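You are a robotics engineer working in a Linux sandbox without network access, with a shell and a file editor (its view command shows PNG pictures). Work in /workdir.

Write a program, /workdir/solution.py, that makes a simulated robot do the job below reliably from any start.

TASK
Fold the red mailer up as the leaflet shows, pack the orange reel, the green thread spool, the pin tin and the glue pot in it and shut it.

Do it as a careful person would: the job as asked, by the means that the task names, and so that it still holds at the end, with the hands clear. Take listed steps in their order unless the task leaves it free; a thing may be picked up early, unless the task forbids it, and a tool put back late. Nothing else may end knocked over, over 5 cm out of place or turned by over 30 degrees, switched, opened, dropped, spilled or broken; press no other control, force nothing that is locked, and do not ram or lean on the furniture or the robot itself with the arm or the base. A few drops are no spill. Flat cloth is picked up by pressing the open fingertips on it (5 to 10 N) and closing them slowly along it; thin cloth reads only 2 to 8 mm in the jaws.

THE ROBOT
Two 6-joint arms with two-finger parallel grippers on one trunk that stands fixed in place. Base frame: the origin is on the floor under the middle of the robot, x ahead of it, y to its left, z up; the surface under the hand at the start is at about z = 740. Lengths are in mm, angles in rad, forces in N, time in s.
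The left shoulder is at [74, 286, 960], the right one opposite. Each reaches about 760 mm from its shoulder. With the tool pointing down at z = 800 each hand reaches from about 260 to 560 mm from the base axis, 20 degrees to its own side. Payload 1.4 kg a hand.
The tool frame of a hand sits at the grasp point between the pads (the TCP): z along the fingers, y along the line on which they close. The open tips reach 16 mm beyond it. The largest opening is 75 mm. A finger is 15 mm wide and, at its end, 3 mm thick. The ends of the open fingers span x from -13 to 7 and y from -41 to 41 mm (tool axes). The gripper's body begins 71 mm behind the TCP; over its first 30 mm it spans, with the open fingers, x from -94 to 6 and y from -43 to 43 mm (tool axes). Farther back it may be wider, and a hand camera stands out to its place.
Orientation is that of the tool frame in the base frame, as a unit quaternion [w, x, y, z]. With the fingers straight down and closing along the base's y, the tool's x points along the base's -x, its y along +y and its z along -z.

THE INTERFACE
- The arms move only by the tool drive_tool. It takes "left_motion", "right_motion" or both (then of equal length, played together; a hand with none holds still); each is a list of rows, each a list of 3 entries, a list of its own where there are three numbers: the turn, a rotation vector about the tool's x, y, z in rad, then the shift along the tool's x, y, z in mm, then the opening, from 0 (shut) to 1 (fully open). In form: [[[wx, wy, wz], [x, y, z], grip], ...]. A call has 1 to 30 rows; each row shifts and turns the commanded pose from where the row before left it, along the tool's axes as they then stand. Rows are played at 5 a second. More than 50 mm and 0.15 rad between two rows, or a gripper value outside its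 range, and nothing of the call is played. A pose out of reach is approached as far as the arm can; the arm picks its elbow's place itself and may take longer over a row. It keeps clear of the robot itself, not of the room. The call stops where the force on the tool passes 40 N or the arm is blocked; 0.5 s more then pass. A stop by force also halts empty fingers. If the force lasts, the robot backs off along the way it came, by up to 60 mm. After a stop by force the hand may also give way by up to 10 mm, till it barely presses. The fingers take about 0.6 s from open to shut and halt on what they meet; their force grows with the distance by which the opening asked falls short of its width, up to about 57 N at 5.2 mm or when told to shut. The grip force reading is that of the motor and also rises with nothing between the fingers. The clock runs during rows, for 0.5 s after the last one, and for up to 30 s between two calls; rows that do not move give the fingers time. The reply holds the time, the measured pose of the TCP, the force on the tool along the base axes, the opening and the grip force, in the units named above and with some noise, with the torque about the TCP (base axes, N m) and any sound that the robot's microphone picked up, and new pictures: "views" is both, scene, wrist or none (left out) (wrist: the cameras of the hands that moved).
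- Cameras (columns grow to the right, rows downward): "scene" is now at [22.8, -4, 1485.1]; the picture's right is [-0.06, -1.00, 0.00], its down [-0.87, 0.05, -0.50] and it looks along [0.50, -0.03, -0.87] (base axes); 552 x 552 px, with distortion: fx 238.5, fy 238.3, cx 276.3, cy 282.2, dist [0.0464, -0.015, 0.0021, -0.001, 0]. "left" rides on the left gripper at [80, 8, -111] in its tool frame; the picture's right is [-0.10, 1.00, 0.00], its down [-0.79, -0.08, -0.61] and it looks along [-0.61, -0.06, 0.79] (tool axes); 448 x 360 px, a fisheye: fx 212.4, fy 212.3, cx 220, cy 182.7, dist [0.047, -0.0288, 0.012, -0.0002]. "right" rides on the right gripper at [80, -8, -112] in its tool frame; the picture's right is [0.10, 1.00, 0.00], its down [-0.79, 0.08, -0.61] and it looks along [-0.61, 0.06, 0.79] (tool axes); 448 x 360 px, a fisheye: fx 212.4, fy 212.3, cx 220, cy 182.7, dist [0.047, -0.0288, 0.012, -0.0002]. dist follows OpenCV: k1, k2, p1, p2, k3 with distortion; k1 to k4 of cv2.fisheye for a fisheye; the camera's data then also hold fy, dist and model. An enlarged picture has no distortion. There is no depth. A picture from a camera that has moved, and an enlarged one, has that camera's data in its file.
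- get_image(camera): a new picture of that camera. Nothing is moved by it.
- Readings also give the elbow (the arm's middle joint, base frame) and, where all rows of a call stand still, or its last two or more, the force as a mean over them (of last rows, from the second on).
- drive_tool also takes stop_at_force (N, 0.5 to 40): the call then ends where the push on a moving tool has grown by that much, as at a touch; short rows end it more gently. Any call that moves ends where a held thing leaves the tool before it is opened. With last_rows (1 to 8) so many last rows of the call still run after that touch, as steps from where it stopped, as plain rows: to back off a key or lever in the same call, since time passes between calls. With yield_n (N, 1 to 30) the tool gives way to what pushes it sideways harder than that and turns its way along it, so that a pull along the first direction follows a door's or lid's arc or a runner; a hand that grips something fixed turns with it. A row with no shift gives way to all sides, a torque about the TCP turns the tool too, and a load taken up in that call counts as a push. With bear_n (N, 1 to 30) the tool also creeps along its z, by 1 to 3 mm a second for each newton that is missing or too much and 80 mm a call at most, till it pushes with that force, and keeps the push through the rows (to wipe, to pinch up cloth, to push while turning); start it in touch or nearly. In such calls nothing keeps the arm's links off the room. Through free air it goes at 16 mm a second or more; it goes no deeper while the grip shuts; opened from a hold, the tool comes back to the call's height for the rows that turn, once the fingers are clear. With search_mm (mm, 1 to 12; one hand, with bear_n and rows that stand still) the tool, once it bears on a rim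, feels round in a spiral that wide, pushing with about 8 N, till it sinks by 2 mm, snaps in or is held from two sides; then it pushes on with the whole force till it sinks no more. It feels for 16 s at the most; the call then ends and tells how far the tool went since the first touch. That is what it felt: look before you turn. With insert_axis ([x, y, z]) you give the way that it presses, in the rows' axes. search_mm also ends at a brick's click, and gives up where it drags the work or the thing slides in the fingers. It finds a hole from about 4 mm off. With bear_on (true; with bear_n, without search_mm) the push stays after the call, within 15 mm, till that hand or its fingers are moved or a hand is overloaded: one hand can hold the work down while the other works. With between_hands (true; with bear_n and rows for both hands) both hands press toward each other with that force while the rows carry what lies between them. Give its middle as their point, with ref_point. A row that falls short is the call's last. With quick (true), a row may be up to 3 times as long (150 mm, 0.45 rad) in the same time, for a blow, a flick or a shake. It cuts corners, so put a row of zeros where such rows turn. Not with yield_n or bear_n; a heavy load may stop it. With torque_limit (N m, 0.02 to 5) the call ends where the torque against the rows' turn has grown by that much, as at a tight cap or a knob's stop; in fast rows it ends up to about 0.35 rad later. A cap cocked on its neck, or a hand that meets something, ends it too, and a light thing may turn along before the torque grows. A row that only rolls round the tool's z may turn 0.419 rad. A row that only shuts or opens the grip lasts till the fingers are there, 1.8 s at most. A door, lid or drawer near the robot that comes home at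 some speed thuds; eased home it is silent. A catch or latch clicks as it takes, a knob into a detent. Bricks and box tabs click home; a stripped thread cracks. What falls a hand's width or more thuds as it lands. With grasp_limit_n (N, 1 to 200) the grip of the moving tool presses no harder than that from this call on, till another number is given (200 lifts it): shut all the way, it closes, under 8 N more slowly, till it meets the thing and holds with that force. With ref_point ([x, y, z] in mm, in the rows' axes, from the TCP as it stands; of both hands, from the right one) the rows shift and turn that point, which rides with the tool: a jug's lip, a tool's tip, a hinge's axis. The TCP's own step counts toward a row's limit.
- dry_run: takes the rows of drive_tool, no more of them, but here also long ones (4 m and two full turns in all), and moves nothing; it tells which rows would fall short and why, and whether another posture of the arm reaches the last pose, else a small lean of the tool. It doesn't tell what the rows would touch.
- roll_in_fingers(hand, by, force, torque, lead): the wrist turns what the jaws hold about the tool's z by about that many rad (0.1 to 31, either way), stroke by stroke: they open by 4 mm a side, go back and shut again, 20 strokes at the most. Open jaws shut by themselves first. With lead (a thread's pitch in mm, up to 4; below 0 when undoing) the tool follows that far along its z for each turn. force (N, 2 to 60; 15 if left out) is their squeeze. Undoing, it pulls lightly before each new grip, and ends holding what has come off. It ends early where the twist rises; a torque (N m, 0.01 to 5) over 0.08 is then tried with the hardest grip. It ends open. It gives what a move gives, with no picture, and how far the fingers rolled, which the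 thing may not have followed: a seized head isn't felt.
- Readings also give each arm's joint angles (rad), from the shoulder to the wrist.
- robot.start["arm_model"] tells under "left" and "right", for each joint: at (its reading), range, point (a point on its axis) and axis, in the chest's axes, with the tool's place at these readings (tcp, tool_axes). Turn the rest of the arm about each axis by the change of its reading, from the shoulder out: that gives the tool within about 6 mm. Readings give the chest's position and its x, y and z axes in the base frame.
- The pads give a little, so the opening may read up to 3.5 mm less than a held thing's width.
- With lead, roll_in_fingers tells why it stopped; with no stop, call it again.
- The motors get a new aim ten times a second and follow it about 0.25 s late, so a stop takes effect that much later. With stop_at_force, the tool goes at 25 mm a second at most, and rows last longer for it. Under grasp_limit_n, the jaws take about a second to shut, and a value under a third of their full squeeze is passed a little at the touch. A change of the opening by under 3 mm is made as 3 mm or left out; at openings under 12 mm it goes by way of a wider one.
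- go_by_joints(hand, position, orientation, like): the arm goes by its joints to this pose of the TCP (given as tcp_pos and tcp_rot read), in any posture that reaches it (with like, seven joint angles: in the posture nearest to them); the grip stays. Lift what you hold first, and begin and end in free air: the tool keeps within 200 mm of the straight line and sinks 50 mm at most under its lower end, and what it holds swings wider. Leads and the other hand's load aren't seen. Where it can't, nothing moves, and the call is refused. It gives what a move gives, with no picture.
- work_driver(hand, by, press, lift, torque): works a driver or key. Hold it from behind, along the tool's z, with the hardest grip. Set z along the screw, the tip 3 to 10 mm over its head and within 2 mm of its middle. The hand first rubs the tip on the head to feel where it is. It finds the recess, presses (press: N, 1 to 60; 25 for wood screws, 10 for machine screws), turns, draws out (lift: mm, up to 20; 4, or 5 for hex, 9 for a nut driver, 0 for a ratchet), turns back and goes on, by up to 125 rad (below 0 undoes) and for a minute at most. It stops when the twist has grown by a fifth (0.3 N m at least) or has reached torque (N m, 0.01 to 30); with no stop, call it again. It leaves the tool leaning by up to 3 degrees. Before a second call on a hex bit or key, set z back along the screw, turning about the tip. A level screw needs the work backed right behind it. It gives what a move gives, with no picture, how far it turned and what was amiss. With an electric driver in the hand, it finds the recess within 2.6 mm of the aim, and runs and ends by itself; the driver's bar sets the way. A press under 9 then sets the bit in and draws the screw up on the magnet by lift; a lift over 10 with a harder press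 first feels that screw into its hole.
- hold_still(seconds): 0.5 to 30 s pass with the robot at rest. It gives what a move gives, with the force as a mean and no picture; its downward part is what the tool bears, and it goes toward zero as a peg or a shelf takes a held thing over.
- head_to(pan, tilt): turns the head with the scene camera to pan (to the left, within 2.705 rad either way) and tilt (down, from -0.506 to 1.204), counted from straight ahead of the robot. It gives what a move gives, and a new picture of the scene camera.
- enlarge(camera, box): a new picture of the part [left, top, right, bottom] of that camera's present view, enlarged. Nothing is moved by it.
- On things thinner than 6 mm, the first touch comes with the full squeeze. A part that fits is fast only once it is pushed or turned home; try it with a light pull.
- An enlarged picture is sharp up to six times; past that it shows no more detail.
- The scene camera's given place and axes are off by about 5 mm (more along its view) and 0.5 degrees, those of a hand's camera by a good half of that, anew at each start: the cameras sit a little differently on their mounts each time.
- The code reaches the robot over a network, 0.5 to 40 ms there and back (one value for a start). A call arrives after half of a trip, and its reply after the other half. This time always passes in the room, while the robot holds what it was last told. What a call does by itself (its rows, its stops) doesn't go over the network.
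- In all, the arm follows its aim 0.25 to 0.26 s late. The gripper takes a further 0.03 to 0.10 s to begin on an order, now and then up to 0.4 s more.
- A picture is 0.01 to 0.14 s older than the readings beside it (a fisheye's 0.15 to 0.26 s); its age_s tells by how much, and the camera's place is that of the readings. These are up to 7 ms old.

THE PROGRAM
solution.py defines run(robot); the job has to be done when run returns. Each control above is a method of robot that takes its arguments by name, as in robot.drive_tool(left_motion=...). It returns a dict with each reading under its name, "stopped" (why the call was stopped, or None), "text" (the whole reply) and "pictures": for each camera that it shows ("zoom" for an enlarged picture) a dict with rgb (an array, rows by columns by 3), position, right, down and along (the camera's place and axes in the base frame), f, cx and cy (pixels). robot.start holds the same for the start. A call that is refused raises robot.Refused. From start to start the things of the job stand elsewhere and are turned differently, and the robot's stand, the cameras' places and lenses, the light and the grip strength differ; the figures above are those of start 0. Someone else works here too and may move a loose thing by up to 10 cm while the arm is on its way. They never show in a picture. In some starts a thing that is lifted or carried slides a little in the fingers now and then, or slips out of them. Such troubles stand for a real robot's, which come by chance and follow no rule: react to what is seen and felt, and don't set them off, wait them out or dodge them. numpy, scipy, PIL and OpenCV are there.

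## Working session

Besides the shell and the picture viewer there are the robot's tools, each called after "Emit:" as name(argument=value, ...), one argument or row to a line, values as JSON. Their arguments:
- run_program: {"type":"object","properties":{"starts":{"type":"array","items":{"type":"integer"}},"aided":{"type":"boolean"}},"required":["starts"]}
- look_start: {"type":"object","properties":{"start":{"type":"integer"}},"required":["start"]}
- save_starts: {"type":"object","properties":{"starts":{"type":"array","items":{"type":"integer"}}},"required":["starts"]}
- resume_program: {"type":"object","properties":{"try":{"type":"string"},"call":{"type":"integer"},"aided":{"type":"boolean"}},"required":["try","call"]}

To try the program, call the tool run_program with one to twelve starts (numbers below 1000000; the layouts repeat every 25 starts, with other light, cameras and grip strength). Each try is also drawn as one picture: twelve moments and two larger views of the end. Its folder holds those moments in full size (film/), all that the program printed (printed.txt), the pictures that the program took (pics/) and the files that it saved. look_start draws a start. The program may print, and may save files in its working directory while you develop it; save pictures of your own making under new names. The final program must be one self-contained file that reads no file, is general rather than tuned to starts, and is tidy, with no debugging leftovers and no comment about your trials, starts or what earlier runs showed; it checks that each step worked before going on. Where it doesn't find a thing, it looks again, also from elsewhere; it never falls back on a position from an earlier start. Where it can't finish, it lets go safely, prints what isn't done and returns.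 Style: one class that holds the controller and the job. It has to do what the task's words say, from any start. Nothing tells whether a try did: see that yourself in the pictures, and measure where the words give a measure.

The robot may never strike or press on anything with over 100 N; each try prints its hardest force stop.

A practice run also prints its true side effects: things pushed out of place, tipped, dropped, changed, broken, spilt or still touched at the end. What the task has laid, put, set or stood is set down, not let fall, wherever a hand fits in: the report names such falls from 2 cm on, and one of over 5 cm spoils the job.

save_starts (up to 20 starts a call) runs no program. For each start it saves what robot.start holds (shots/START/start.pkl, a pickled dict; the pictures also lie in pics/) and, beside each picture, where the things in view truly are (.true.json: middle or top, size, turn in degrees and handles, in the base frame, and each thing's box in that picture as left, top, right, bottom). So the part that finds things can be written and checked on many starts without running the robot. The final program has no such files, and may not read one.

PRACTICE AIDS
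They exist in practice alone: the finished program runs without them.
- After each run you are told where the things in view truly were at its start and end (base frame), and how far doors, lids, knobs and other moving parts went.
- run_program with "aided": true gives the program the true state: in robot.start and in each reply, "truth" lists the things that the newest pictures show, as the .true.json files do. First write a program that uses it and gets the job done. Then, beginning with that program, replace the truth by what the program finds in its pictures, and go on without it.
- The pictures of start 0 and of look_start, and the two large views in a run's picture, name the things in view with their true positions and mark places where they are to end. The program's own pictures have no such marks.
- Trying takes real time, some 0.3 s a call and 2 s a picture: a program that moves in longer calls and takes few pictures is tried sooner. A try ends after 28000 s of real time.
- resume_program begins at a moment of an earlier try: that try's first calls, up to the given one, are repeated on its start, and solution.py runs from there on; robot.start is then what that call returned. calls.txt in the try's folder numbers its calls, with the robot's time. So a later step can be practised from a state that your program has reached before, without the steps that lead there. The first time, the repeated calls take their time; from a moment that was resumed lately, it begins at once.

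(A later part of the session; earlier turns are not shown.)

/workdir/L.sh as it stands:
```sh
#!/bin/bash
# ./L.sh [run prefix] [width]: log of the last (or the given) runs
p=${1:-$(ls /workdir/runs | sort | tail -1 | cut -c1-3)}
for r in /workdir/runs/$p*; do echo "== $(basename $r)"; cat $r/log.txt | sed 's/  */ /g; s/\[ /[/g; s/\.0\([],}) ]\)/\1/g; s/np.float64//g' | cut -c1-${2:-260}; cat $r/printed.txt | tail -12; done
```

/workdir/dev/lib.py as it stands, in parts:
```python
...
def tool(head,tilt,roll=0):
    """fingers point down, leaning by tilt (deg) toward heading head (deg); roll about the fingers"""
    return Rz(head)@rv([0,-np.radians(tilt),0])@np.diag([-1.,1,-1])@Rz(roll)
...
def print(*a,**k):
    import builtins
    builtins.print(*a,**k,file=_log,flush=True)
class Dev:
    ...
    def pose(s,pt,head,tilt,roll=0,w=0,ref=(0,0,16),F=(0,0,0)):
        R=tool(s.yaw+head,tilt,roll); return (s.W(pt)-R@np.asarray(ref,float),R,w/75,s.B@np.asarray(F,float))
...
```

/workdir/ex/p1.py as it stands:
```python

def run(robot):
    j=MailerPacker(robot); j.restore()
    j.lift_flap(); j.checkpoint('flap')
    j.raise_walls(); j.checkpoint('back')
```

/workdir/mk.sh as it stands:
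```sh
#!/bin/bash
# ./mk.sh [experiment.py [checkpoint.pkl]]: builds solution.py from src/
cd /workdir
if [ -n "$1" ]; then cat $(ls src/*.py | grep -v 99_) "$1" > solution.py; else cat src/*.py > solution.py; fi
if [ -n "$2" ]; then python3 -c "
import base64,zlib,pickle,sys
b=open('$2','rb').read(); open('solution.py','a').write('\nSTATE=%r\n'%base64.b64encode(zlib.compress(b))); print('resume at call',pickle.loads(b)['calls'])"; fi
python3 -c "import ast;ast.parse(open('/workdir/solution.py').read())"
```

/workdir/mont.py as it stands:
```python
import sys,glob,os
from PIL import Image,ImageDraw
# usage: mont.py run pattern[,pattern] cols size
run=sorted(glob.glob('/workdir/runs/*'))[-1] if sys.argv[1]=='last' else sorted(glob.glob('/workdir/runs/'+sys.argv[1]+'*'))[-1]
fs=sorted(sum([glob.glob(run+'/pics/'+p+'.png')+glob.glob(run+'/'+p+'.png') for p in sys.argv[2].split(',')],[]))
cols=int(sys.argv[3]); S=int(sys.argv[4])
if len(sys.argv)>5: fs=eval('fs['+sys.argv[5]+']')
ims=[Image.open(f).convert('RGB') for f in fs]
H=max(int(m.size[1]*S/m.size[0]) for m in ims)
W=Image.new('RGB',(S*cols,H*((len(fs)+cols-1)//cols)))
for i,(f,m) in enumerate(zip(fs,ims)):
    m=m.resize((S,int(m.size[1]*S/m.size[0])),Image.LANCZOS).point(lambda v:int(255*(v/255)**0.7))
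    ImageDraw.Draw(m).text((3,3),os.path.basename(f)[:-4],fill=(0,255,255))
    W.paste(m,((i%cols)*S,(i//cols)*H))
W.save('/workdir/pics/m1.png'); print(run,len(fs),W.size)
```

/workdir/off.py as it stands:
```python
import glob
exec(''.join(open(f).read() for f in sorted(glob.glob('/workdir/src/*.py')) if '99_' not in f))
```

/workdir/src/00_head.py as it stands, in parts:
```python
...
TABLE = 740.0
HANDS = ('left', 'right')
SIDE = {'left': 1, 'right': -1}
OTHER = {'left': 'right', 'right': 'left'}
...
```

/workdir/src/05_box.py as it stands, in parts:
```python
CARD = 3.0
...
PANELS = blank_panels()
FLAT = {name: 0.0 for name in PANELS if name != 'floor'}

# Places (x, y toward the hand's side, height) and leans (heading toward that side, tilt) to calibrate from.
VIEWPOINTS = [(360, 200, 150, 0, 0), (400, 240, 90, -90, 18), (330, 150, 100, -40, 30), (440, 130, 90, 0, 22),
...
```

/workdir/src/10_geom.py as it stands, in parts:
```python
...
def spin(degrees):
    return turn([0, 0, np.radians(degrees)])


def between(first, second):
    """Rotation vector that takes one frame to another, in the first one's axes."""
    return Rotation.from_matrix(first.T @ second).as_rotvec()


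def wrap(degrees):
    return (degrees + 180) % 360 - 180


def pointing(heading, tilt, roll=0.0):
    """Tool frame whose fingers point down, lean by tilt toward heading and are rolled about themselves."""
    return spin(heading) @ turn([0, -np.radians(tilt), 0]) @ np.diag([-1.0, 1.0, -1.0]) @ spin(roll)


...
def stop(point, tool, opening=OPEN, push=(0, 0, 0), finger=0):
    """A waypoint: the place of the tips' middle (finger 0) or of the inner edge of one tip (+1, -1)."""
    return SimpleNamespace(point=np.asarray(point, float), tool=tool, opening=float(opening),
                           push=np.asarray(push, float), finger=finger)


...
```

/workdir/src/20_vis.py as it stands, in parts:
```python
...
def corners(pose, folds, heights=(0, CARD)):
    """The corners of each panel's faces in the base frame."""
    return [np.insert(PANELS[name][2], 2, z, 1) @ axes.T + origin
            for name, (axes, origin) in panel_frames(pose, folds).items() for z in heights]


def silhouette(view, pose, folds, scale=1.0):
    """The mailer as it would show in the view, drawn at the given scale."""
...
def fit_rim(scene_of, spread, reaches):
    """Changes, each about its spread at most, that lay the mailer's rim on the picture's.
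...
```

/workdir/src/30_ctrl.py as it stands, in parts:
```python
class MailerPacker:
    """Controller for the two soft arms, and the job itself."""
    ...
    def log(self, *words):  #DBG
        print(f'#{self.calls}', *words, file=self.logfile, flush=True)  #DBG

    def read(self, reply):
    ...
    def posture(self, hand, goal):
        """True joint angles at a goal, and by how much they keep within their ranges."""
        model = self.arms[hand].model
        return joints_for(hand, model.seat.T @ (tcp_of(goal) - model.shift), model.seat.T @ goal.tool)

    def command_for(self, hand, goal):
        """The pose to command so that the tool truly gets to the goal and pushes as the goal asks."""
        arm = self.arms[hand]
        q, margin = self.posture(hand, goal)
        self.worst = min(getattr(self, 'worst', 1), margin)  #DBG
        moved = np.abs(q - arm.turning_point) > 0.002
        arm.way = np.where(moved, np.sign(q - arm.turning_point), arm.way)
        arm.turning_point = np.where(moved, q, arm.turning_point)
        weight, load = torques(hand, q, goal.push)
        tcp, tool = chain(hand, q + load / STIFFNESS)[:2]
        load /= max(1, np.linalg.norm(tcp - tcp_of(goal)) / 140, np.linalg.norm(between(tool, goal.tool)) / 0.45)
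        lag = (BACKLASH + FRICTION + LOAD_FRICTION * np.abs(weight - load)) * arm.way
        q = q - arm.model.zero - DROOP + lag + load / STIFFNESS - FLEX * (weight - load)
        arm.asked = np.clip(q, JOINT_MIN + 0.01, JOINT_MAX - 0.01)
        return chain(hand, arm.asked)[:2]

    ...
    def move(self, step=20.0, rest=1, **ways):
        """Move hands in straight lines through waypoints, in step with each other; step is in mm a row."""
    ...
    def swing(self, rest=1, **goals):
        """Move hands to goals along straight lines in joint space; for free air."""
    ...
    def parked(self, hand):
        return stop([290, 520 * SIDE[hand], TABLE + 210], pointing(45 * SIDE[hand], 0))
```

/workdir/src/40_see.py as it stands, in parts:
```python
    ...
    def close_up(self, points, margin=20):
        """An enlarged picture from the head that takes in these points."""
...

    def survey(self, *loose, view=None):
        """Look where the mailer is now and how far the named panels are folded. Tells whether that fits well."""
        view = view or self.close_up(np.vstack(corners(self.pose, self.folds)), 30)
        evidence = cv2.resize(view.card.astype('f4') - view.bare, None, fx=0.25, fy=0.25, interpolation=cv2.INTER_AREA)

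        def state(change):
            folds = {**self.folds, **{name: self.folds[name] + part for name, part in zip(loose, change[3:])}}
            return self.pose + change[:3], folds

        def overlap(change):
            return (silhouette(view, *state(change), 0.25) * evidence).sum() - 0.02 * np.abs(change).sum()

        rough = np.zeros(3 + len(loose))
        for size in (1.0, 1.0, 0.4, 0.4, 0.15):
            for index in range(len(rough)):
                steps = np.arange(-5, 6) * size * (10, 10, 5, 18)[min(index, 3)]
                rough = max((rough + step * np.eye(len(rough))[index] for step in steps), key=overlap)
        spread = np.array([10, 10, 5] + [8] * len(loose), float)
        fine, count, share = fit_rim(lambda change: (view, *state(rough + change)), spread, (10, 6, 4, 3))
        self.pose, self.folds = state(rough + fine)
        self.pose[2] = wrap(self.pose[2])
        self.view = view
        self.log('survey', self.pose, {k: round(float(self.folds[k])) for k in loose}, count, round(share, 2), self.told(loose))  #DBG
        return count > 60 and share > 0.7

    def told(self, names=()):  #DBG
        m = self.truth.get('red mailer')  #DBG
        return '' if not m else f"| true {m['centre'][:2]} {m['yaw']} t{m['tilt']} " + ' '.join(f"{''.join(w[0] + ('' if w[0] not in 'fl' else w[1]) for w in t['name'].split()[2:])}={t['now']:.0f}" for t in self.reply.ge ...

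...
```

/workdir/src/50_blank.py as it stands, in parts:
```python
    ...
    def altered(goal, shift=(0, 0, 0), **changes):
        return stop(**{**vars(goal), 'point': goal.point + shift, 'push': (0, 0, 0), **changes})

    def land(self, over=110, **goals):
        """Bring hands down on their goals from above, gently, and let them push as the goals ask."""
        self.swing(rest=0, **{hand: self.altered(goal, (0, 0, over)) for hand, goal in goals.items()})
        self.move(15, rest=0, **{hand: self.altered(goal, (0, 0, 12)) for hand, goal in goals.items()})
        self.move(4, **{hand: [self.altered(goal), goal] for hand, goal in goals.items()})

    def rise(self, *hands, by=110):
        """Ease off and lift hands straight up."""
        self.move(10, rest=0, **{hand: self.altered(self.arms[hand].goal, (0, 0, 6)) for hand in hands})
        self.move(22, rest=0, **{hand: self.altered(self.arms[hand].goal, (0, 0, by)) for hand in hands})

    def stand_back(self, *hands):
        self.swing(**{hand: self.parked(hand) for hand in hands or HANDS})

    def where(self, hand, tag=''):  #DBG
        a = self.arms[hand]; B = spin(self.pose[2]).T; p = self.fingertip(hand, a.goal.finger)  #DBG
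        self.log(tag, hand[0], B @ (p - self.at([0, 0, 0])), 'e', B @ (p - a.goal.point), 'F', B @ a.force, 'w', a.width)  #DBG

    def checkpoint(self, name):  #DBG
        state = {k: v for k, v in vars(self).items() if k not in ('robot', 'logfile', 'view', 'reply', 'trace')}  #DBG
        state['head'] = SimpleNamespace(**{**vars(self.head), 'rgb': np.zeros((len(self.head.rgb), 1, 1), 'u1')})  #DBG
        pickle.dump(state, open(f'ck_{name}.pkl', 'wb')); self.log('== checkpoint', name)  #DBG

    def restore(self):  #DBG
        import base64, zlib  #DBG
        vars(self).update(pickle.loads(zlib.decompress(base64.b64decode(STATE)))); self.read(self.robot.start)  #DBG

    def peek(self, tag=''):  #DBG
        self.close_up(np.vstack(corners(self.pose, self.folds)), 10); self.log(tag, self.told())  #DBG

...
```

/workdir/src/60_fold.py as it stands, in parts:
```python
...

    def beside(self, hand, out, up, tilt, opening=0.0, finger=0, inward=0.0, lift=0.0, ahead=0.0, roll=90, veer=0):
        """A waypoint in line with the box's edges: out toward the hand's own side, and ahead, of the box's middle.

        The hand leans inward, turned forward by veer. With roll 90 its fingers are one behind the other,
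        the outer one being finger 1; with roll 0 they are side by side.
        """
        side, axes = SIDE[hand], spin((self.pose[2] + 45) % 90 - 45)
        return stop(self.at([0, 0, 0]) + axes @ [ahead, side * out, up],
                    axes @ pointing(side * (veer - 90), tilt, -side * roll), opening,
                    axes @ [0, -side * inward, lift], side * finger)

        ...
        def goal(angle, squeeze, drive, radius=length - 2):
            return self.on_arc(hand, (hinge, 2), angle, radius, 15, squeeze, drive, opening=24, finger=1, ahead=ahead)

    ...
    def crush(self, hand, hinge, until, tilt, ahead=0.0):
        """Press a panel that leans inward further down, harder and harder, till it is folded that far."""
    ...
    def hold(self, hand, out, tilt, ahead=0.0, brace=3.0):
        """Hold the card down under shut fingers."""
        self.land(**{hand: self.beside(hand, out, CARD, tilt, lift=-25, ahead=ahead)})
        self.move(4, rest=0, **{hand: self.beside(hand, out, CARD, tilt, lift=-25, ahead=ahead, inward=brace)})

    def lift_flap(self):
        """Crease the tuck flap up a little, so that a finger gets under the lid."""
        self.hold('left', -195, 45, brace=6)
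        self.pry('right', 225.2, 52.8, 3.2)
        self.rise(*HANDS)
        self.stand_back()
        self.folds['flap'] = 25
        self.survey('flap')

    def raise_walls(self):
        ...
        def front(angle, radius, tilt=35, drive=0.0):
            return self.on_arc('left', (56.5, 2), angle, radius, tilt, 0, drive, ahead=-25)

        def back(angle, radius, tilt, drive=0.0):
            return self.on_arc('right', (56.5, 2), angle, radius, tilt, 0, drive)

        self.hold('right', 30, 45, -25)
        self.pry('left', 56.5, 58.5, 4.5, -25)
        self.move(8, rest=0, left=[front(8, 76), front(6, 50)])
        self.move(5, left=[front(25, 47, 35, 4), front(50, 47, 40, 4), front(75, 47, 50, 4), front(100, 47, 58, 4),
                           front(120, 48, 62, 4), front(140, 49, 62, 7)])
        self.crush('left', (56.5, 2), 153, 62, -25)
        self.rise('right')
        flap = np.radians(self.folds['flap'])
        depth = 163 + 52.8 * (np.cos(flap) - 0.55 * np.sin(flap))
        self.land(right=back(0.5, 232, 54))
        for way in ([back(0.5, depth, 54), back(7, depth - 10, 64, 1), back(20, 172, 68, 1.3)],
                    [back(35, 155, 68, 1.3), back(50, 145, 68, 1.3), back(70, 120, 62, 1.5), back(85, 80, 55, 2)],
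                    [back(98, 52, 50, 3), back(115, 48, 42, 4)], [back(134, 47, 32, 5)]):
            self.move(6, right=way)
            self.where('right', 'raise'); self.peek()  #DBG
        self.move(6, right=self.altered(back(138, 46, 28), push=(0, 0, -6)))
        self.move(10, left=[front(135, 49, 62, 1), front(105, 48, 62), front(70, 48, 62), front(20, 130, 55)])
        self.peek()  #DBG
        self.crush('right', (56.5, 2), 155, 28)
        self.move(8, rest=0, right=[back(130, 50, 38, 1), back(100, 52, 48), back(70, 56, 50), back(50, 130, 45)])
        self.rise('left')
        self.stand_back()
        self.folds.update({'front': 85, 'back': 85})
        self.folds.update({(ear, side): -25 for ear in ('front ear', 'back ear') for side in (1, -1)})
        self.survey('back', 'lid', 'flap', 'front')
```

Emit:
resume_program(
  try="017_start24",
  call=73,
  aided=true,
)

```text
start 24: the program ran to its end; ended at 272 s after 62 calls; force stops 0; side effects: none; picture: runs/024_start24/film.png
truly, at the start (base frame, mm): red mailer middle [441.0, -41.0, 741.0], turned -75.0 degrees; orange reel middle [335.0, 239.0, 748.0], turned -17.0 degrees; red mailer inside top [445.0, -40.0, 743.0], turned -75.0 degrees; green thread spool middle [521.0, 208.0, 753.0], turned -32.0 degrees; pin tin middle [342.0, -353.0, 748.0], turned -68.0 degrees; glue pot middle [505.0, -315.0, 753.0], turned -179.0 degrees; red mailer left inner wall middle [391.0, 140.0, 741.0], turned to 0.0 degrees (shut 90.0, open 0.0); leaflet middle [750.0, 379.0, 873.0], turned -99.0 degrees; red mailer right front ear middle [390.0, -174.0, 741.0], turned to -0.0 degrees (shut 90.0, open 0.0); red mailer left wall top middle [400.0, 109.0, 741.0], turned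 to 0.0 degrees (shut 90.0, open 0.0); red mailer right inner wall middle [491.0, -223.0, 741.0], turned to 0.0 degrees (shut 90.0, open 0.0)
truly, at the end (base frame, mm): red mailer middle [394.0, 29.0, 742.0], turned -176.0 degrees; orange reel middle [335.0, 239.0, 748.0], turned -17.0 degrees; red mailer inside top [394.0, 25.0, 743.0], turned -176.0 degrees; green thread spool middle [521.0, 208.0, 753.0], turned -32.0 degrees; pin tin middle [342.0, -353.0, 748.0], turned -68.0 degrees; glue pot middle [505.0, -290.0, 753.0], turned -179.0 degrees; red mailer tuck flap middle [412.0, -221.0, 742.0], turned to 0.0 degrees (shut 90.0, open 0.0); red mailer right lid wing middle [303.0, -150.0, 742.0], turned to 0.3 degrees (shut 90.0, open 0.0); red mailer lid middle [406.0, -141.0, 742.0], turned to -0.0 degrees (shut 90.0, open 0.0)
truly, parts that move: red mailer left inner wall turns from 90 (shut) to 0 (open) degrees: 0 at the start, 0 to 0 on the way, 0 at the end; red mailer right front ear turns from 90 (shut) to 0 (open) degrees: -0 at the start, -75.1 to 0.2 on the way, -42.9 at the end; red mailer left wall top turns from 90 (shut) to 0 (open) degrees: 0 at the start, 0 to 0 on the way, 0 at the end; red mailer right inner wall turns from 90 (shut) to 0 (open) degrees: 0 at the start, 0 to 0 on the way, 0 at the end; red mailer tuck flap turns from 90 (shut) to 0 (open) degrees: 0 at the start, -0.1 to 0.1 on the way, 0 at the end; red mailer right lid wing turns from 90 (shut) to 0 (open) degrees: 0.4 at the start, 0.3 to 0.4 on the way, 0.3 at the end; red mailer lid turns from 90 (shut) to 0 (open) degrees: -0 at the start, -0 to -0 on the way, -0 at the end; red mailer back wall turns from 90 (shut) to 0 (open) degrees: -0 at the start, -0 to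 -0 on the way, 0 at the end
```

```bash
cd /workdir && ./L.sh; python3 mont.py last '*_zoom' 5 340 '-10:'
```

```text
== 024_start24
#73 !! None 3.31 times; it has an f, cx and cy of its own
#76 !! stopped in row 20 (left hand): the arm was blocked; the commanded pose is now the measured one stopped in row 20 (left hand): the arm was blocked; the commanded pose is now the measured one
#77 !! stopped in row 17 (left hand): the arm was blocked; the commanded pose is now the measured one stopped in row 17 (left hand): the arm was blocked; the commanded pose is now the measured one
#82 pry 134 27.2 r [4.8 206.2 21.4] e [4.8 -68.7 8.8] F [-0.4 3.5 -4.5] w 23.8
#88 survey [391.9 35.2 -176.1] {'flap': 2} 240 1 | true [392, 36] -176 t0 
#88 == checkpoint flap
#97 pry 14 54.2 l [28. -109.1 14.9] e [3. 2.6 1.1] F [0.8 -16.4 -6.2] w 25.0
#98 pry 25 55.3 l [28.1 -106.4 25.7] e [3.1 0.5 -1.7] F [1.3 -12.7 -4.4] w 25.0
#99 pry 37 55.9 l [28.4 -101.3 35.3] e [3.4 -0.6 -1.8] F [0.4 -12.4 -1.8] w 24.8
#100 pry 46 56.4 l [28.8 -96. 42.3] e [3.8 -2.9 -2.7] F [0.3 -11.6 -0.9] w 24.6
#104 crush 144 l [29.5 -26.1 23.9] e [4.5 -13.8 3.2] F [5.4 -10.9 16.2] w 0.0
#105 | true [392, 36] -176 t0 frw=146 rfre=-25 lefre=-25
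#106 crush 145 l [28.5 -25.7 23.3] e [3.5 -13.4 2.6] F [5.4 -10.1 16.3] w 0.0
#107 | true [392, 36] -176 t0 frw=148 rfre=-29 lefre=-29
#108 crush 147 l [28.6 -25.5 22.3] e [3.6 -13.2 1.5] F [4.9 -9.2 18.3] w 0.0
#109 | true [392, 36] -176 t0 frw=149 rfre=-35 lefre=-35
#110 crush 151 l [28.8 -24.3 19.5] e [3.8 -11.9 -1.2] F [4.4 -7.1 17.1] w 0.0
#111 | true [392, 36] -176 t0 frw=153 rfre=-51 lefre=-51
#117 raise r [-0.4 208.7 64.7] e [-0.4 -9.4 3.9] F [-5.1 4.7 -3.8] w 0.0
#118 | true [392, 35] -176 t0 frw=161 rfre=-74 lefre=-74
#120 raise r [1.6 49.9 90. ] e [1.6 -13.6 8.3] F [5.3 2.6 2.5] w 0.0
#121 | true [392, 35] -176 t0 frw=162 rfre=-75 lefre=-75
#122 raise r [2.2 17.5 51. ] e [2.2 -18.7 5.5] F [7.8 3.3 1.5] w 0.0
#123 | true [392, 35] -176 t0 frw=162 rfre=-75 lefre=-75
#124 raise r [4.5 6.6 33.7] e [4.5 -17.2 -2.1] F [7.5 4.1 1.2] w 0.0
#125 | true [392, 35] -176 t0 frw=162 rfre=-75 lefre=-75
#128 | true [393, 24] -176 t0 frw=97 rfre=-43 lefre=-43
#129 crush 177 r [9.2 22.9 3.6] e [9.2 11.2 -15.6] F [6.1 5.4 6.1] w 0.0
#130 | true [394, 27] -176 t0 frw=97 rfre=-43 lefre=-43
#135 survey [393.5 28.4 -176. ] {'back': 6, 'lid': -8, 'flap': 4, 'front': 172} 221 0.79 | true [394, 29] -176 t0 
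#135 == checkpoint back
/workdir/runs/024_start24 10 (1700, 680)
```

View /workdir/pics/m1.png

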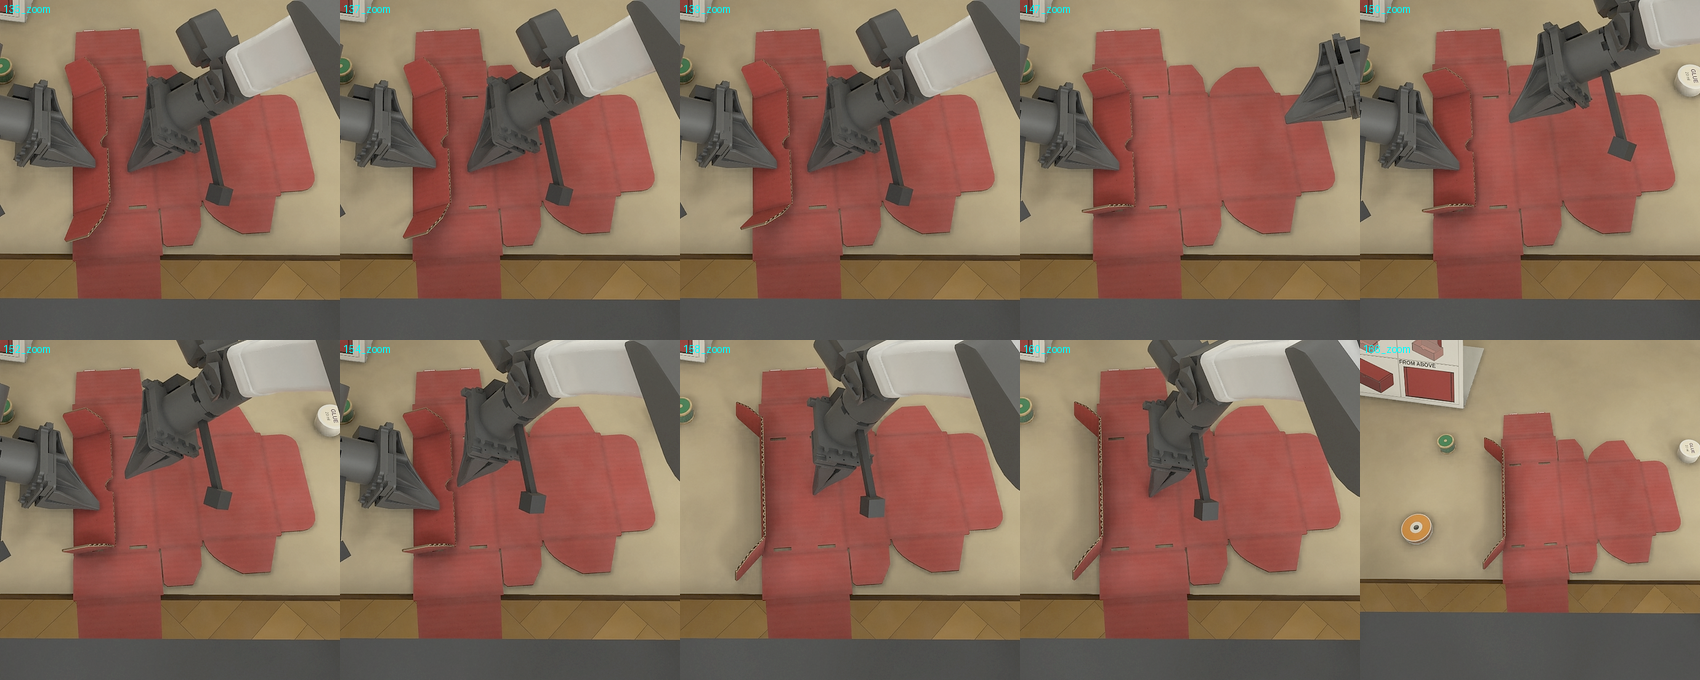

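```bash
cd /workdir && python3 - <<'EOF'
s=open('src/30_ctrl.py').read()
s=s.replace("/ 140, np.linalg.norm(between(tool, goal.tool)) / 0.45)","/ 115, np.linalg.norm(between(tool, goal.tool)) / 0.4)")
open('src/30_ctrl.py','w').write(s)
s=open('src/60_fold.py').read()
s=s.replace("self.hold('left', -195, 45, brace=6)","self.hold('left', -165, 40, brace=6)")
s=s.replace("""        self.crush('left', (56.5, 2), 153, 62, -25)
        self.rise('right')
""","""        self.move(4, left=self.altered(front(152, 46, 62), push=(0, 0, -9)))
        self.where('left', 'pressed'); self.peek()  #DBG
        self.rise('right')
        self.where('left', 'alone'); self.peek()  #DBG
""")
open('src/60_fold.py','w').write(s)
EOF
./mk.sh ex/p1.py runs/017_start24/ck_B.pkl
```

```text
resume at call 73
```

Emit:
resume_program(
  try="017_start24",
  call=73,
  aided=true,
)

```text
start 24: the program ran to its end; ended at 268 s after 68 calls; force stops 0; side effects: none; picture: runs/025_start24/film.png
truly, at the start (base frame, mm): red mailer middle [441.0, -41.0, 741.0], turned -75.0 degrees; orange reel middle [335.0, 239.0, 748.0], turned -17.0 degrees; red mailer inside top [445.0, -40.0, 743.0], turned -75.0 degrees; green thread spool middle [521.0, 208.0, 753.0], turned -32.0 degrees; pin tin middle [342.0, -353.0, 748.0], turned -68.0 degrees; glue pot middle [505.0, -315.0, 753.0], turned -179.0 degrees; red mailer left inner wall middle [391.0, 140.0, 741.0], turned to 0.0 degrees (shut 90.0, open 0.0); leaflet middle [750.0, 379.0, 873.0], turned -99.0 degrees; red mailer right front ear middle [390.0, -174.0, 741.0], turned to -0.0 degrees (shut 90.0, open 0.0); red mailer left wall top middle [400.0, 109.0, 741.0], turned to 0.0 degrees (shut 90.0,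 open 0.0); red mailer right inner wall middle [491.0, -223.0, 741.0], turned to 0.0 degrees (shut 90.0, open 0.0)
truly, at the end (base frame, mm): red mailer middle [391.0, 33.0, 741.0], turned -176.0 degrees; orange reel middle [335.0, 239.0, 748.0], turned -17.0 degrees; red mailer inside top [391.0, 29.0, 743.0], turned -176.0 degrees; green thread spool middle [521.0, 208.0, 753.0], turned -32.0 degrees; pin tin middle [342.0, -353.0, 748.0], turned -68.0 degrees; glue pot middle [502.0, -283.0, 753.0], turned -178.0 degrees
truly, parts that move: red mailer left inner wall turns from 90 (shut) to 0 (open) degrees: 0 at the start, 0 to 0 on the way, 0 at the end; red mailer right front ear turns from 90 (shut) to 0 (open) degrees: -0 at the start, -32.6 to 0.2 on the way, -15.9 at the end; red mailer left wall top turns from 90 (shut) to 0 (open) degrees: 0 at the start, 0 to 0 on the way, 0 at the end; red mailer right inner wall turns from 90 (shut) to 0 (open) degrees: 0 at the start, 0 to 0 on the way, 0 at the end; red mailer tuck flap turns from 90 (shut) to 0 (open) degrees: 0 at the start, 0 to 46 on the way, 21.3 at the end; red mailer right lid wing turns from 90 (shut) to 0 (open) degrees: 0.4 at the start, 0.4 to 0.4 on the way, 0.4 at the end; red mailer lid turns from 90 (shut) to 0 (open) degrees: -0 at the start, -0.7 to 10.6 on the way, -0.2 at the end; red mailer back wall turns from 90 (shut) to 0 (open) degrees: -0 at the start, -0 to 151.1 on the way, 88.6 at the end
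```

```bash
cd /workdir && ./L.sh; python3 mont.py last '*_zoom' 5 340 '-10:'
```

```text
== 025_start24
#73 !! None 3.31 times; it has an f, cx and cy of its own
#82 pry 11 50.4 r [2.6 274.6 11.8] e [2.6 -0.3 -0.8] F [0.8 17.3 -5.1] w 25.4
#83 pry 21 51 r [2.4 272.9 19.9] e [2.4 1.4 -2.9] F [-0.6 14.8 -3.7] w 25.3
#84 pry 32 50.9 r [2.1 268.5 28.8] e [2.1 1. -1.3] F [1.2 15.8 0.2] w 25.1
#85 pry 46 51 r [1.2 261. 38.4] e [1.2 -0.3 0.6] F [-1.6 11.7 1.2] w 24.8
#90 survey [390.8 27.4 -176.3] {'flap': 23} 240 1 | true [391, 28] -176 t0 tfl=21
#90 == checkpoint flap
#99 pry 14 54.8 l [26.7 -109.7 14.8] e [1.7 2. 1.1] F [0.7 -17.2 -6. ] w 25.3
#100 pry 28 55.4 l [26.8 -105.6 27.7] e [1.8 1.5 0.5] F [0.7 -15.1 -3.7] w 25.0
#101 pry 44 56.8 l [26.3 -97.1 41.8] e [1.3 2.2 2.9] F [0.6 -12.2 0.2] w 24.8
#105 pressed l [27.1 -23. 26.8] e [2.1 -7.1 3.3] F [5. -6.1 15.9] w 0.0
#106 | true [391, 29] -176 t0 frw=146 rfre=-24 lefre=-24
#108 alone l [27.1 -22. 25.5] e [2.1 -6.1 1.9] F [4.4 -6.8 13.7] w 0.0
#109 | true [391, 28] -176 t0 frw=148 rfre=-28 lefre=-28
#113 raise r [1.6 221. 61.1] e [1.6 2.8 0.3] F [-4.9 4.9 -4.9] w 0.0
#114 | true [392, 28] -176 t0 tfl=25 frw=149 li=11 rfre=-29 bw=13 lefre=-29
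#116 raise r [0.3 62.8 84.8] e [0.3 -0.7 3.1] F [5.4 3.7 2.6] w 0.0
#117 | true [392, 27] -176 t0 li=5 frw=149 bw=86 rfre=-31 tfl=22
#118 raise r [-0.4 27.4 52.6] e [-0.4 -8.8 7.1] F [6.3 4.3 3.5] w 0.0
#119 | true [392, 27] -176 t0 frw=149 bw=122 rfre=-32 tfl=22
#120 raise r [-0.3 15.5 43.3] e [-0.3 -8.4 7.5] F [8. 6.4 5.6] w 0.0
#121 | true [392, 27] -176 t0 frw=149 bw=136 rfre=-32 rbe=-2 tfl=22 lebe=-2
#124 | true [392, 27] -176 t0 bw=138 frw=89 rbe=-5 lebe=-5 tfl=21
#125 crush 142 r [0.9 20.1 30.1] e [0.9 8.4 10.9] F [7.6 8.1 14.9] w 0.0
#126 | true [392, 27] -176 t0 bw=143 frw=89 tfl=21 rbe=-12 lebe=-12
#127 crush 144 r [1.4 19.2 28.7] e [1.4 7.5 9.5] F [4.3 5.1 14.9] w 0.0
#128 | true [392, 27] -176 t0 bw=145 frw=89 tfl=21 rbe=-18 lebe=-18
#129 crush 146 r [0.8 19.2 26.9] e [0.8 7.5 7.7] F [1.8 5. 16.3] w 0.0
#130 | true [392, 27] -176 t0 bw=147 frw=89 tfl=21 rbe=-23 lebe=-23
#131 crush 148 r [0.8 18.6 25.7] e [0.8 6.9 6.5] F [4.4 4.5 17.8] w 0.0
#132 | true [392, 27] -176 t0 bw=148 frw=89 tfl=21 rbe=-27 lebe=-27
#133 crush 149 r [0.9 18. 24.7] e [0.9 6.3 5.5] F [2.6 5. 19.9] w 0.0
#134 | true [392, 27] -176 t0 bw=150 frw=89 tfl=21 rbe=-31 lebe=-31
#135 crush 151 r [1. 18.1 23.4] e [1. 6.4 4.2] F [3.4 5.1 21.7] w 0.0
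#136 | true [392, 27] -176 t0 bw=151 frw=89 tfl=21 rbe=-36 lebe=-36
#141 survey [390.6 35.3 -177.3] {'back': 74, 'lid': 94, 'flap': 81, 'front': 136} 187 0.69 | true [391, 33] -176 t0 
#141 == checkpoint back
/workdir/runs/025_start24 10 (1700, 680)
```

View /workdir/pics/m1.png

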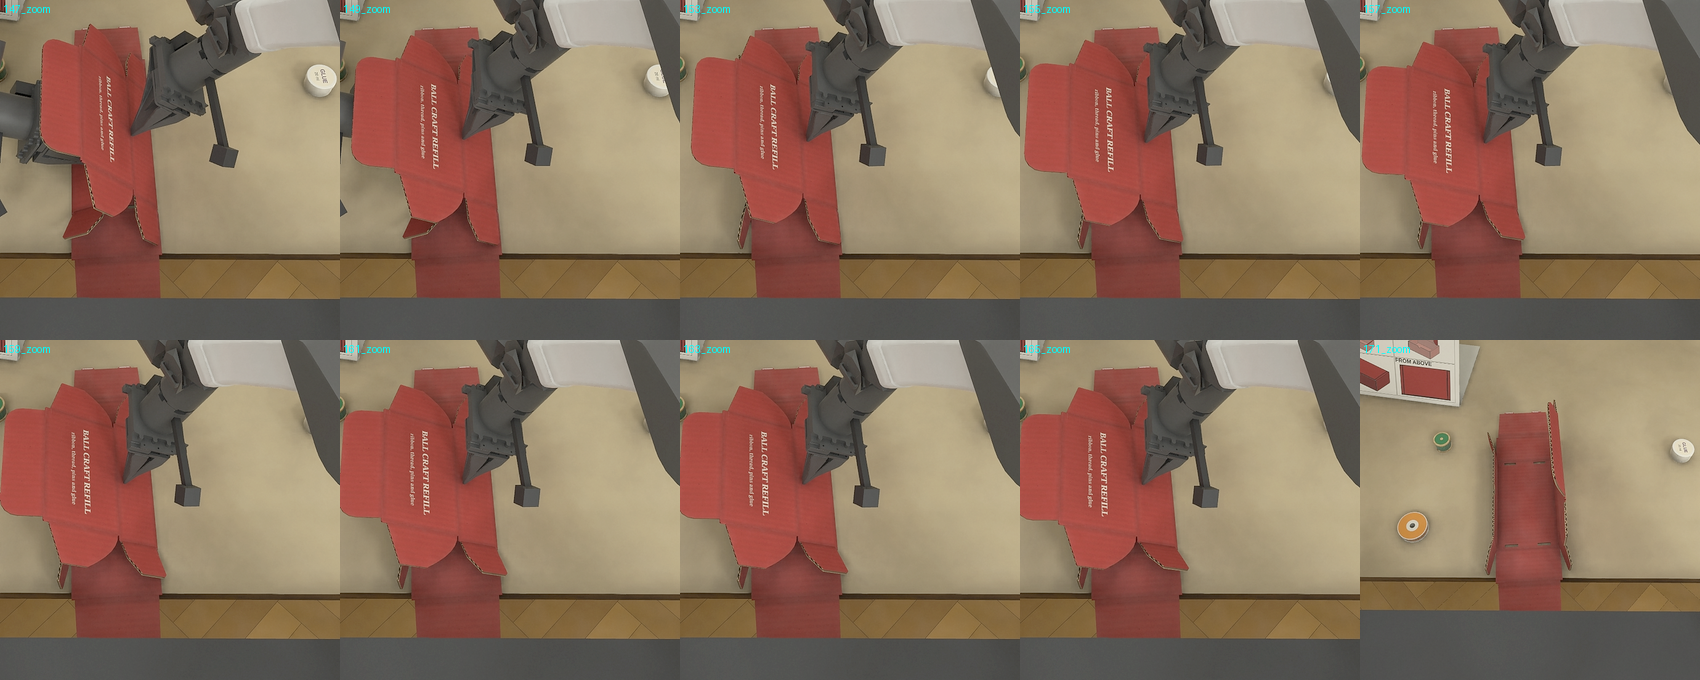

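```bash
cd /workdir && python3 - <<'EOF'
s=open('src/40_see.py').read()
a=s.index("    def survey("); b=s.index("    def told(")
s=s[:a]+'''    def survey(self, loose=None, view=None):
        """Look where the mailer is now, and how far the loose panels are folded, each within its given range.

        Tells whether that fits the picture well.
        """
        loose = loose or {}
        view = view or self.close_up(np.vstack(corners(self.pose, self.folds)), 30)
        evidence = cv2.resize(view.card.astype('f4') - view.bare, None, fx=0.25, fy=0.25, interpolation=cv2.INTER_AREA)
        ranges = np.array([50, 50, 25, *loose.values()], float)

        def state(change):
            folds = {**self.folds, **{name: self.folds[name] + part for name, part in zip(loose, change[3:])}}
            return self.pose + change[:3], folds

        def overlap(change):
            return (silhouette(view, *state(change), 0.25) * evidence).sum() - 10 * ((change / ranges) ** 2).sum()

        rough = np.zeros(len(ranges))
        for size in (1.0, 1.0, 0.4, 0.4, 0.15):
            for step in np.diag(ranges) * size / 5:
                rough = max((rough + count * step for count in range(-5, 6)), key=overlap)
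        fine, count, share = fit_rim(lambda change: (view, *state(rough + change)), ranges / 5, (10, 6, 4, 3))
        self.pose, self.folds = state(rough + fine)
        self.pose[2] = wrap(self.pose[2])
        self.view = view
        self.log('survey', self.pose, {k: round(float(self.folds[k])) for k in loose}, count, round(share, 2), self.told(loose))  #DBG
        return count > 60 and share > 0.7

'''+s[b:]
open('src/40_see.py','w').write(s)
s=open('src/60_fold.py').read()
s=s.replace("self.survey('flap')","self.survey({'flap': 40})")
s=s.replace("""        self.folds.update({'front': 85, 'back': 85})
        self.folds.update({(ear, side): -25 for ear in ('front ear', 'back ear') for side in (1, -1)})
        self.survey('back', 'lid', 'flap', 'front')
""","""        self.folds.update({'front': 88, 'back': 88, **{ear: -18 for ear in EARS}})
        self.survey({'back': 30, 'front': 20, **{ear: 20 for ear in EARS}})

    def carry(self, target):
        \"\"\"Take the box by its front wall and slide it to a pose.\"\"\"
        def way(lean, roll):
            start, end = self.pose, self.pose + [*(target - self.pose)[:2], wrap(target[2] - self.pose[2])]
            return [stop(spin(yaw) @ [0, -56.5, 30] + [x, y, TABLE], pointing(yaw, lean, roll), 0)
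                    for x, y, yaw in np.linspace(start, end, 7)]

        options = [(hand, way(lean, roll)) for hand in HANDS for lean in (0, 15, -15) for roll in (0, 180)]
        hand, goals = max(options, key=lambda option: min(self.posture(option[0], goal)[1] for goal in option[1]))
        self.swing(rest=0, **{hand: self.altered(self.parked(hand), (0, 0, 60))})
        self.swing(rest=0, **{hand: self.altered(goals[0], (0, 0, 170), opening=50)})
        self.move(12, **{hand: self.altered(goals[0], opening=50)})
        self.move(10, rest=2, **{hand: goals[0]})
        self.where(hand, 'gripped'); self.peek()  #DBG
        self.move(12, **{hand: [self.altered(goal, (0, 0, 2)) for goal in goals]})
        self.pose = np.array(target, float)
        self.move(10, **{hand: self.altered(goals[-1], opening=40)})
        self.move(20, rest=0, **{hand: self.altered(goals[-1], (0, 0, 130), opening=40)})
        self.stand_back(hand)
        return self.survey({'back': 20, 'front': 10})

    def turn_ears(self, hand):
        \"\"\"Sweep both ears on this hand's side inward, well past square, while the other hand holds the floor.\"\"\"
        def goal(end, angle, radius, drive=0.0, up=14.0):
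            cos, sin = np.cos(np.radians(angle)), np.sin(np.radians(angle))
            veer = np.interp(angle, [0, 60, 150], [0, 0, 38 if end > 0 else -15])
            return self.beside(hand, 90 + radius * cos, up, 42, 0, inward=drive * sin, forward=-end * drive * cos,
                               ahead=end * (56.5 - radius * sin), roll=0, veer=veer)

        other = OTHER[hand]
        self.land(**{other: self.beside(other, 25, CARD, 35, 60, lift=-20, roll=0, ahead=-5)})
        self.where(other, 'hold')  #DBG
        for end in (-1, 1):
            self.swing(rest=0, **{hand: goal(end, -20, 110, up=100)})
            self.move(15, rest=0, **{hand: [goal(end, -30, 85), goal(end, -45, 50)]})
            self.move(5, **{hand: [goal(end, angle, 40, 2) for angle in (-15, 15, 45)]})
            self.where(hand, 'ear45'); self.peek()  #DBG
            self.move(5, **{hand: [goal(end, angle, 40, 2) for angle in (70, 95, 120, 145)]})
            self.where(hand, 'ear145'); self.peek()  #DBG
            self.move(10, rest=0, **{hand: [goal(end, 115, 42), goal(end, 80, 42), goal(end, 45, 60),
                                            goal(end, 25, 110, up=100)]})
            self.folds['back ear' if end > 0 else 'front ear', -SIDE[hand]] = 82
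        self.rise(other)
        self.stand_back()
        self.survey()
""")
s=s.replace("inward=0.0, lift=0.0, ahead=0.0, roll=90, veer=0):","inward=0.0, lift=0.0, ahead=0.0, roll=90, veer=0,\n               forward=0.0):")
s=s.replace("axes @ [0, -side * inward, lift]","axes @ [forward, -side * inward, lift]")
open('src/60_fold.py','w').write(s)
s=open('src/05_box.py').read()
s=s.replace("if name != 'floor'}\n","if name != 'floor'}\nEARS = [(ear, side) for ear in ('front ear', 'back ear') for side in (1, -1)]\n")
open('src/05_box.py','w').write(s)
EOF
cat > /tmp/t.py <<'EOF'
exec(open('off.py').read())
st=pickle.load(open('runs/025_start24/ck_back.pkl','rb'))
j=MailerPacker.__new__(MailerPacker); vars(j).update(st); j.pose=np.array([390,0,-90.])
np.set_printoptions(precision=2)
for hand in HANDS:
  for roll in (0,180):
    for out,ah,t,v in ((25,-5,35,0),(130,80,42,0),(130,-80,42,0),(57,33,42,38),(57,-33,42,-15),(57,-33,42,-30),(190,95,42,0)):
        g=j.beside(hand,out,14,t,roll=roll,ahead=ah,veer=v); q,m=j.posture(hand,g); print(hand,roll,out,ah,v,round(m,2),q,'camdir',g.tool[:,0])
  break
EOF
python3 /tmp/t.py
```

```text
left 0 25 -5 0 1.02 [ 0.55  0.66  1.9   0.23  1.06 -0.93] camdir [-0.    0.82 -0.57]
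left 0 130 80 0 0.74 [ 0.18  0.82  1.64  0.52  0.85 -1.32] camdir [-0.    0.74 -0.67]
left 0 130 -80 0 0.61 [ 0.29  0.4   2.44  0.05  0.87 -1.18] camdir [-0.    0.74 -0.67]
left 0 57 33 38 0.88 [ 0.49  0.59  2.18 -0.31  1.3  -0.31] camdir [-0.46  0.59 -0.67]
left 0 57 -33 -15 0.73 [ 0.44  0.64  1.98  0.37  0.85 -1.33] camdir [ 0.19  0.72 -0.67]
left 0 57 -33 -30 0.37 [ 0.44  0.75  1.76  0.71  0.84 -1.69] camdir [ 0.37  0.64 -0.67]
left 0 190 95 0 0.55 [ 0.04  0.87  1.53  0.7   0.84 -1.51] camdir [-0.    0.74 -0.67]
left 180 25 -5 0 0.04 [0.38 0.74 2.04 0.11 1.01 2.02] camdir [-0.   -0.82  0.57]
left 180 130 80 0 0.45 [0.03 0.97 1.62 0.52 0.84 1.61] camdir [-0.   -0.74  0.67]
left 180 130 -80 0 0.42 [0.05 0.65 2.43 0.03 0.84 1.64] camdir [-0.   -0.74  0.67]
left 180 57 33 38 -0.7 [ 0.41  0.71  2.42 -0.66  1.24  2.05] camdir [ 0.46 -0.59  0.67]
left 180 57 -33 -15 0.49 [0.26 0.83 1.95 0.37 0.83 1.57] camdir [-0.19 -0.72  0.67]
left 180 57 -33 -30 0.78 [0.27 0.97 1.64 0.76 0.86 1.24] camdir [-0.37 -0.64  0.67]
left 180 190 95 0 0.63 [-0.11  1.05  1.45  0.74  0.84  1.43] camdir [-0.   -0.74  0.67]
```

```bash
cd /workdir && python3 - <<'EOF'
s=open('src/60_fold.py').read()
a=s.index("        def goal(end, angle, radius"); b=s.index("        other = OTHER[hand]\n        self.land(**{other: self.beside(other, 25")
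s=s[:a]+'''        def goal(end, angle, radius, drive=0.0, up=16.0):
            cos, sin = np.cos(np.radians(angle)), np.sin(np.radians(angle))
            return self.beside(hand, 90 + radius * cos, up, 55, 0, inward=drive * sin, forward=-end * drive * cos,
                               ahead=end * (56.5 - radius * sin), veer=np.interp(end * angle, [70, 130], [0, 45]))

'''+s[b:]
s=s.replace("for end in (-1, 1):\n            self.swing(rest=0, **{hand: goal(end, -20","for end in (1, -1):\n            self.swing(rest=0, **{hand: goal(end, -20")
s=s.replace("CARD, 35, 60, lift=-20, roll=0, ahead=-5)","CARD, 35, 44, lift=-20, roll=0, ahead=0)")
open('src/60_fold.py','w').write(s)
EOF
cat > ex/p1.py <<'EOF'

def run(robot):
    j=MailerPacker(robot); j.restore()
    j.folds.update({'back':88,'front':88,'lid':0,'flap':21,**{e:-18 for e in EARS}})
    j.survey({'back': 30, 'front': 20, **{ear: 20 for ear in EARS}})
    for w,roll in ((75,0),(0,0),(75,-90)):
        g=stop([330,-250,1100],pointing(30,75,roll),w); j.swing(right=g,rest=3); j.close_up(np.array([g.point,g.point-200*g.tool[:,2]]),25)
    j.stand_back()
    j.carry(np.array([390,0,-90.])); j.checkpoint('A')
    j.turn_ears('right'); j.turn_ears('left'); j.checkpoint('ears')
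EOF
./mk.sh ex/p1.py runs/025_start24/ck_back.pkl
```

```text
resume at call 141
```

Emit:
resume_program(
  try="025_start24",
  call=141,
  aided=true,
)

```text
start 24: the program ran to its end; ended at 427 s after 62 calls; force stops 1, the hardest at 40 N; side effects: none; picture: runs/026_start24/film.png
truly, at the start (base frame, mm): red mailer middle [441.0, -41.0, 741.0], turned -75.0 degrees; orange reel middle [335.0, 239.0, 748.0], turned -17.0 degrees; red mailer inside top [445.0, -40.0, 743.0], turned -75.0 degrees; green thread spool middle [521.0, 208.0, 753.0], turned -32.0 degrees; pin tin middle [342.0, -353.0, 748.0], turned -68.0 degrees; glue pot middle [505.0, -315.0, 753.0], turned -179.0 degrees; red mailer left inner wall middle [391.0, 140.0, 741.0], turned to 0.0 degrees (shut 90.0, open 0.0); leaflet middle [750.0, 379.0, 873.0], turned -99.0 degrees; red mailer right front ear middle [390.0, -174.0, 741.0], turned to -0.0 degrees (shut 90.0, open 0.0); red mailer left wall top middle [400.0, 109.0, 741.0], turned to 0.0 degrees (shut 90.0, open 0.0); red mailer right inner wall middle [491.0, -223.0, 741.0], turned to 0.0 degrees (shut 90.0, open 0.0)
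truly, at the end (base frame, mm): red mailer middle [597.0, -110.0, 787.0], turned -106.0 degrees; orange reel middle [335.0, 239.0, 748.0], turned -17.0 degrees; red mailer inside top [594.0, -109.0, 785.0], turned -106.0 degrees; green thread spool middle [519.0, 210.0, 753.0], turned -37.0 degrees; pin tin middle [342.0, -353.0, 748.0], turned -68.0 degrees; glue pot middle [486.0, -328.0, 753.0], turned 180.0 degrees; red mailer right inner wall middle [546.0, -291.0, 786.0], turned to 0.8 degrees (shut 90.0, open 0.0); red mailer right wall top middle [555.0, -260.0, 786.0], turned to 0.7 degrees (shut 90.0, open 0.0); red mailer right back ear middle [485.0, -196.0, 773.0], turned to -16.7 degrees (shut 90.0, open 0.0)
truly, parts that move: red mailer left inner wall turns from 90 (shut) to 0 (open) degrees: 0 at the start, 0 to 0 on the way, -0 at the end; red mailer right front ear turns from 90 (shut) to 0 (open) degrees: -0 at the start, -32.6 to 0.2 on the way, -7.7 at the end; red mailer left wall top turns from 90 (shut) to 0 (open) degrees: 0 at the start, 0 to 0.9 on the way, 0.9 at the end; red mailer right inner wall turns from 90 (shut) to 0 (open) degrees: 0 at the start, -1.3 to 1.5 on the way, 0.8 at the end; red mailer tuck flap turns from 90 (shut) to 0 (open) degrees: 0 at the start, -113.6 to 46 on the way, -30.7 at the end; red mailer right lid wing turns from 90 (shut) to 0 (open) degrees: 0.4 at the start, -1.1 to 0.4 on the way, -1.1 at the end; red mailer lid turns from 90 (shut) to 0 (open) degrees: -0 at the start, -32.6 to 13.4 on the way, -16.5 at the end; red mailer back wall turns from 90 (shut) to 0 (open) degrees: -0 at the start, -0 to 151.1 on the way, 13.8 at the end
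```

```bash
cd /workdir && ./L.sh; python3 mont.py last '*_zoom' 5 360 '2:'
```

```text
== 026_start24
#141 !! None 3.20 times; it has an f, cx and cy of its own
#142 survey [390.7 34.7 -176.7] {'back': 88, 'front': 95, ('front ear', 1): -14, ('front ear', -1): 10, ('back ear', 1): -16, ('back ear', -1): -19} 232 0.73 | true [391, 33] -176 t0 
#150 !! margin ['right'] -0.04
#151 !! margin ['right'] -0.39
#152 !! margin ['right'] -0.31
#154 gripped r [-7.8 -72.1 41.5] e [-7.8 -15.6 11.5] F [-0. -2.3 5.5] w 2.1
#155 | true [379, -11] -177 t41 tfl=-109 li=10 frw=88 lefre=-6 bw=146 rfre=-8 lebe=-26
#160 survey [358.5 -23.9 -90.8] {'back': 85, 'front': 95} 79 0.69 | true [507, -26] -91 t136 rbe=-17
#160 == checkpoint A
#163 hold l [-25.2 -7.8 9.1] e [-0.2 -7.8 6.1] F [-3. -1.4 25.5] w 43.8
#166 ear45 r [113. 18.3 15.2] e [-5.2 -9.9 -0.8] F [3.3 5.8 -5.3] w 0.0
#167 | true [565, -27] -91 t166 li=-28 rbe=-17 bw=15 lebe=-17 row=2 rwt=2
#168 ear145 r [56.4 41.6 24.2] e [-0.8 8. 8.2] F [1.6 1.7 4.9] w 0.0
#169 | true [565, -27] -91 t166 li=-27 rbe=-17 bw=14 lebe=-17 row=2 rwt=2
#172 !! None right hand out of reach, approached as far as the arm can: row 4 (row 4: the arm would meet the robot's body; short by 9 mm and 0 rad)
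#173 ear45 r [164.5 -31.7 46.6] e [46.3 -3.5 30.6] F [-1.1 -4.2 2.9] w 0.0
#174 | true [565, -27] -91 t165 li=-27 bw=13 lebe=-17 rbe=-17 rwt=2
#175 ear145 r [104.6 -55.9 45.1] e [47.4 -22.3 29.1] F [3. 5.7 -3.7] w 0.0
#176 | true [565, -27] -91 t165 li=-27 bw=13 lebe=-17 rbe=-17 row=2
#180 !! None right hand out of reach, approached as far as the arm can: row 19 (row 19: joint 4 at its end (1 is at the shoulder); short by 20 mm and 0.07 rad)
#181 survey [423.9 -69.9 -90.1] {} 32 0.54 | true [563, -26] -91 t176 
#184 hold r [40.6 -54.5 7.9] e [15.6 -54.5 4.9] F [-0.7 0.6 6.2] w 43.8
#187 ear45 l [-81.1 -10.3 17. ] e [37.2 -38.6 1. ] F [-0.4 7.7 -4.2] w 0.0
#188 | true [561, -26] -89 t165 li=-23 bw=8 lebe=-16 tfl=-18 rbe=-17 leow=2
#189 ear145 l [-21.9 6.4 28.2] e [35.4 -27.1 12.2] F [-3.6 -2.8 4.6] w 0.0
#190 | true [561, -26] -89 t165 li=-23 bw=8 tfl=-18 rbe=-17 lebe=-16 leow=2
#194 ear45 l [-111.8 -84.9 5.4] e [6.4 -56.7 -10.6] F [-9.7 -9.8 3.8] w 0.0
#195 | true [577, -61] -97 t164 tfl=-18 li=-20 rbe=-17 bw=4 lebe=-14
#196 !! stopped in row 15 (left hand): the force on the tool passed its limit at 40 N (the readings are from after the stop); the commanded pose is now the measured one stopped in row 15 (left hand): the force on the tool passed its limit at 40 N (the readings
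#196 ear145 l [-100.5 -80.2 8.4] e [0. 0. 0.] F [-0.4 -3.6 1.2] w 0.0
#197 | true [584, -74] -97 t164 tfl=-29 li=-20 rbe=-17 bw=4 lebe=-14
#203 survey [449.9 -63.3 -100.6] {} 15 0.38 | true [597, -110] -106 t171 rbe=-17
#203 == checkpoint ears
/workdir/runs/026_start24 15 (1800, 1080)
```

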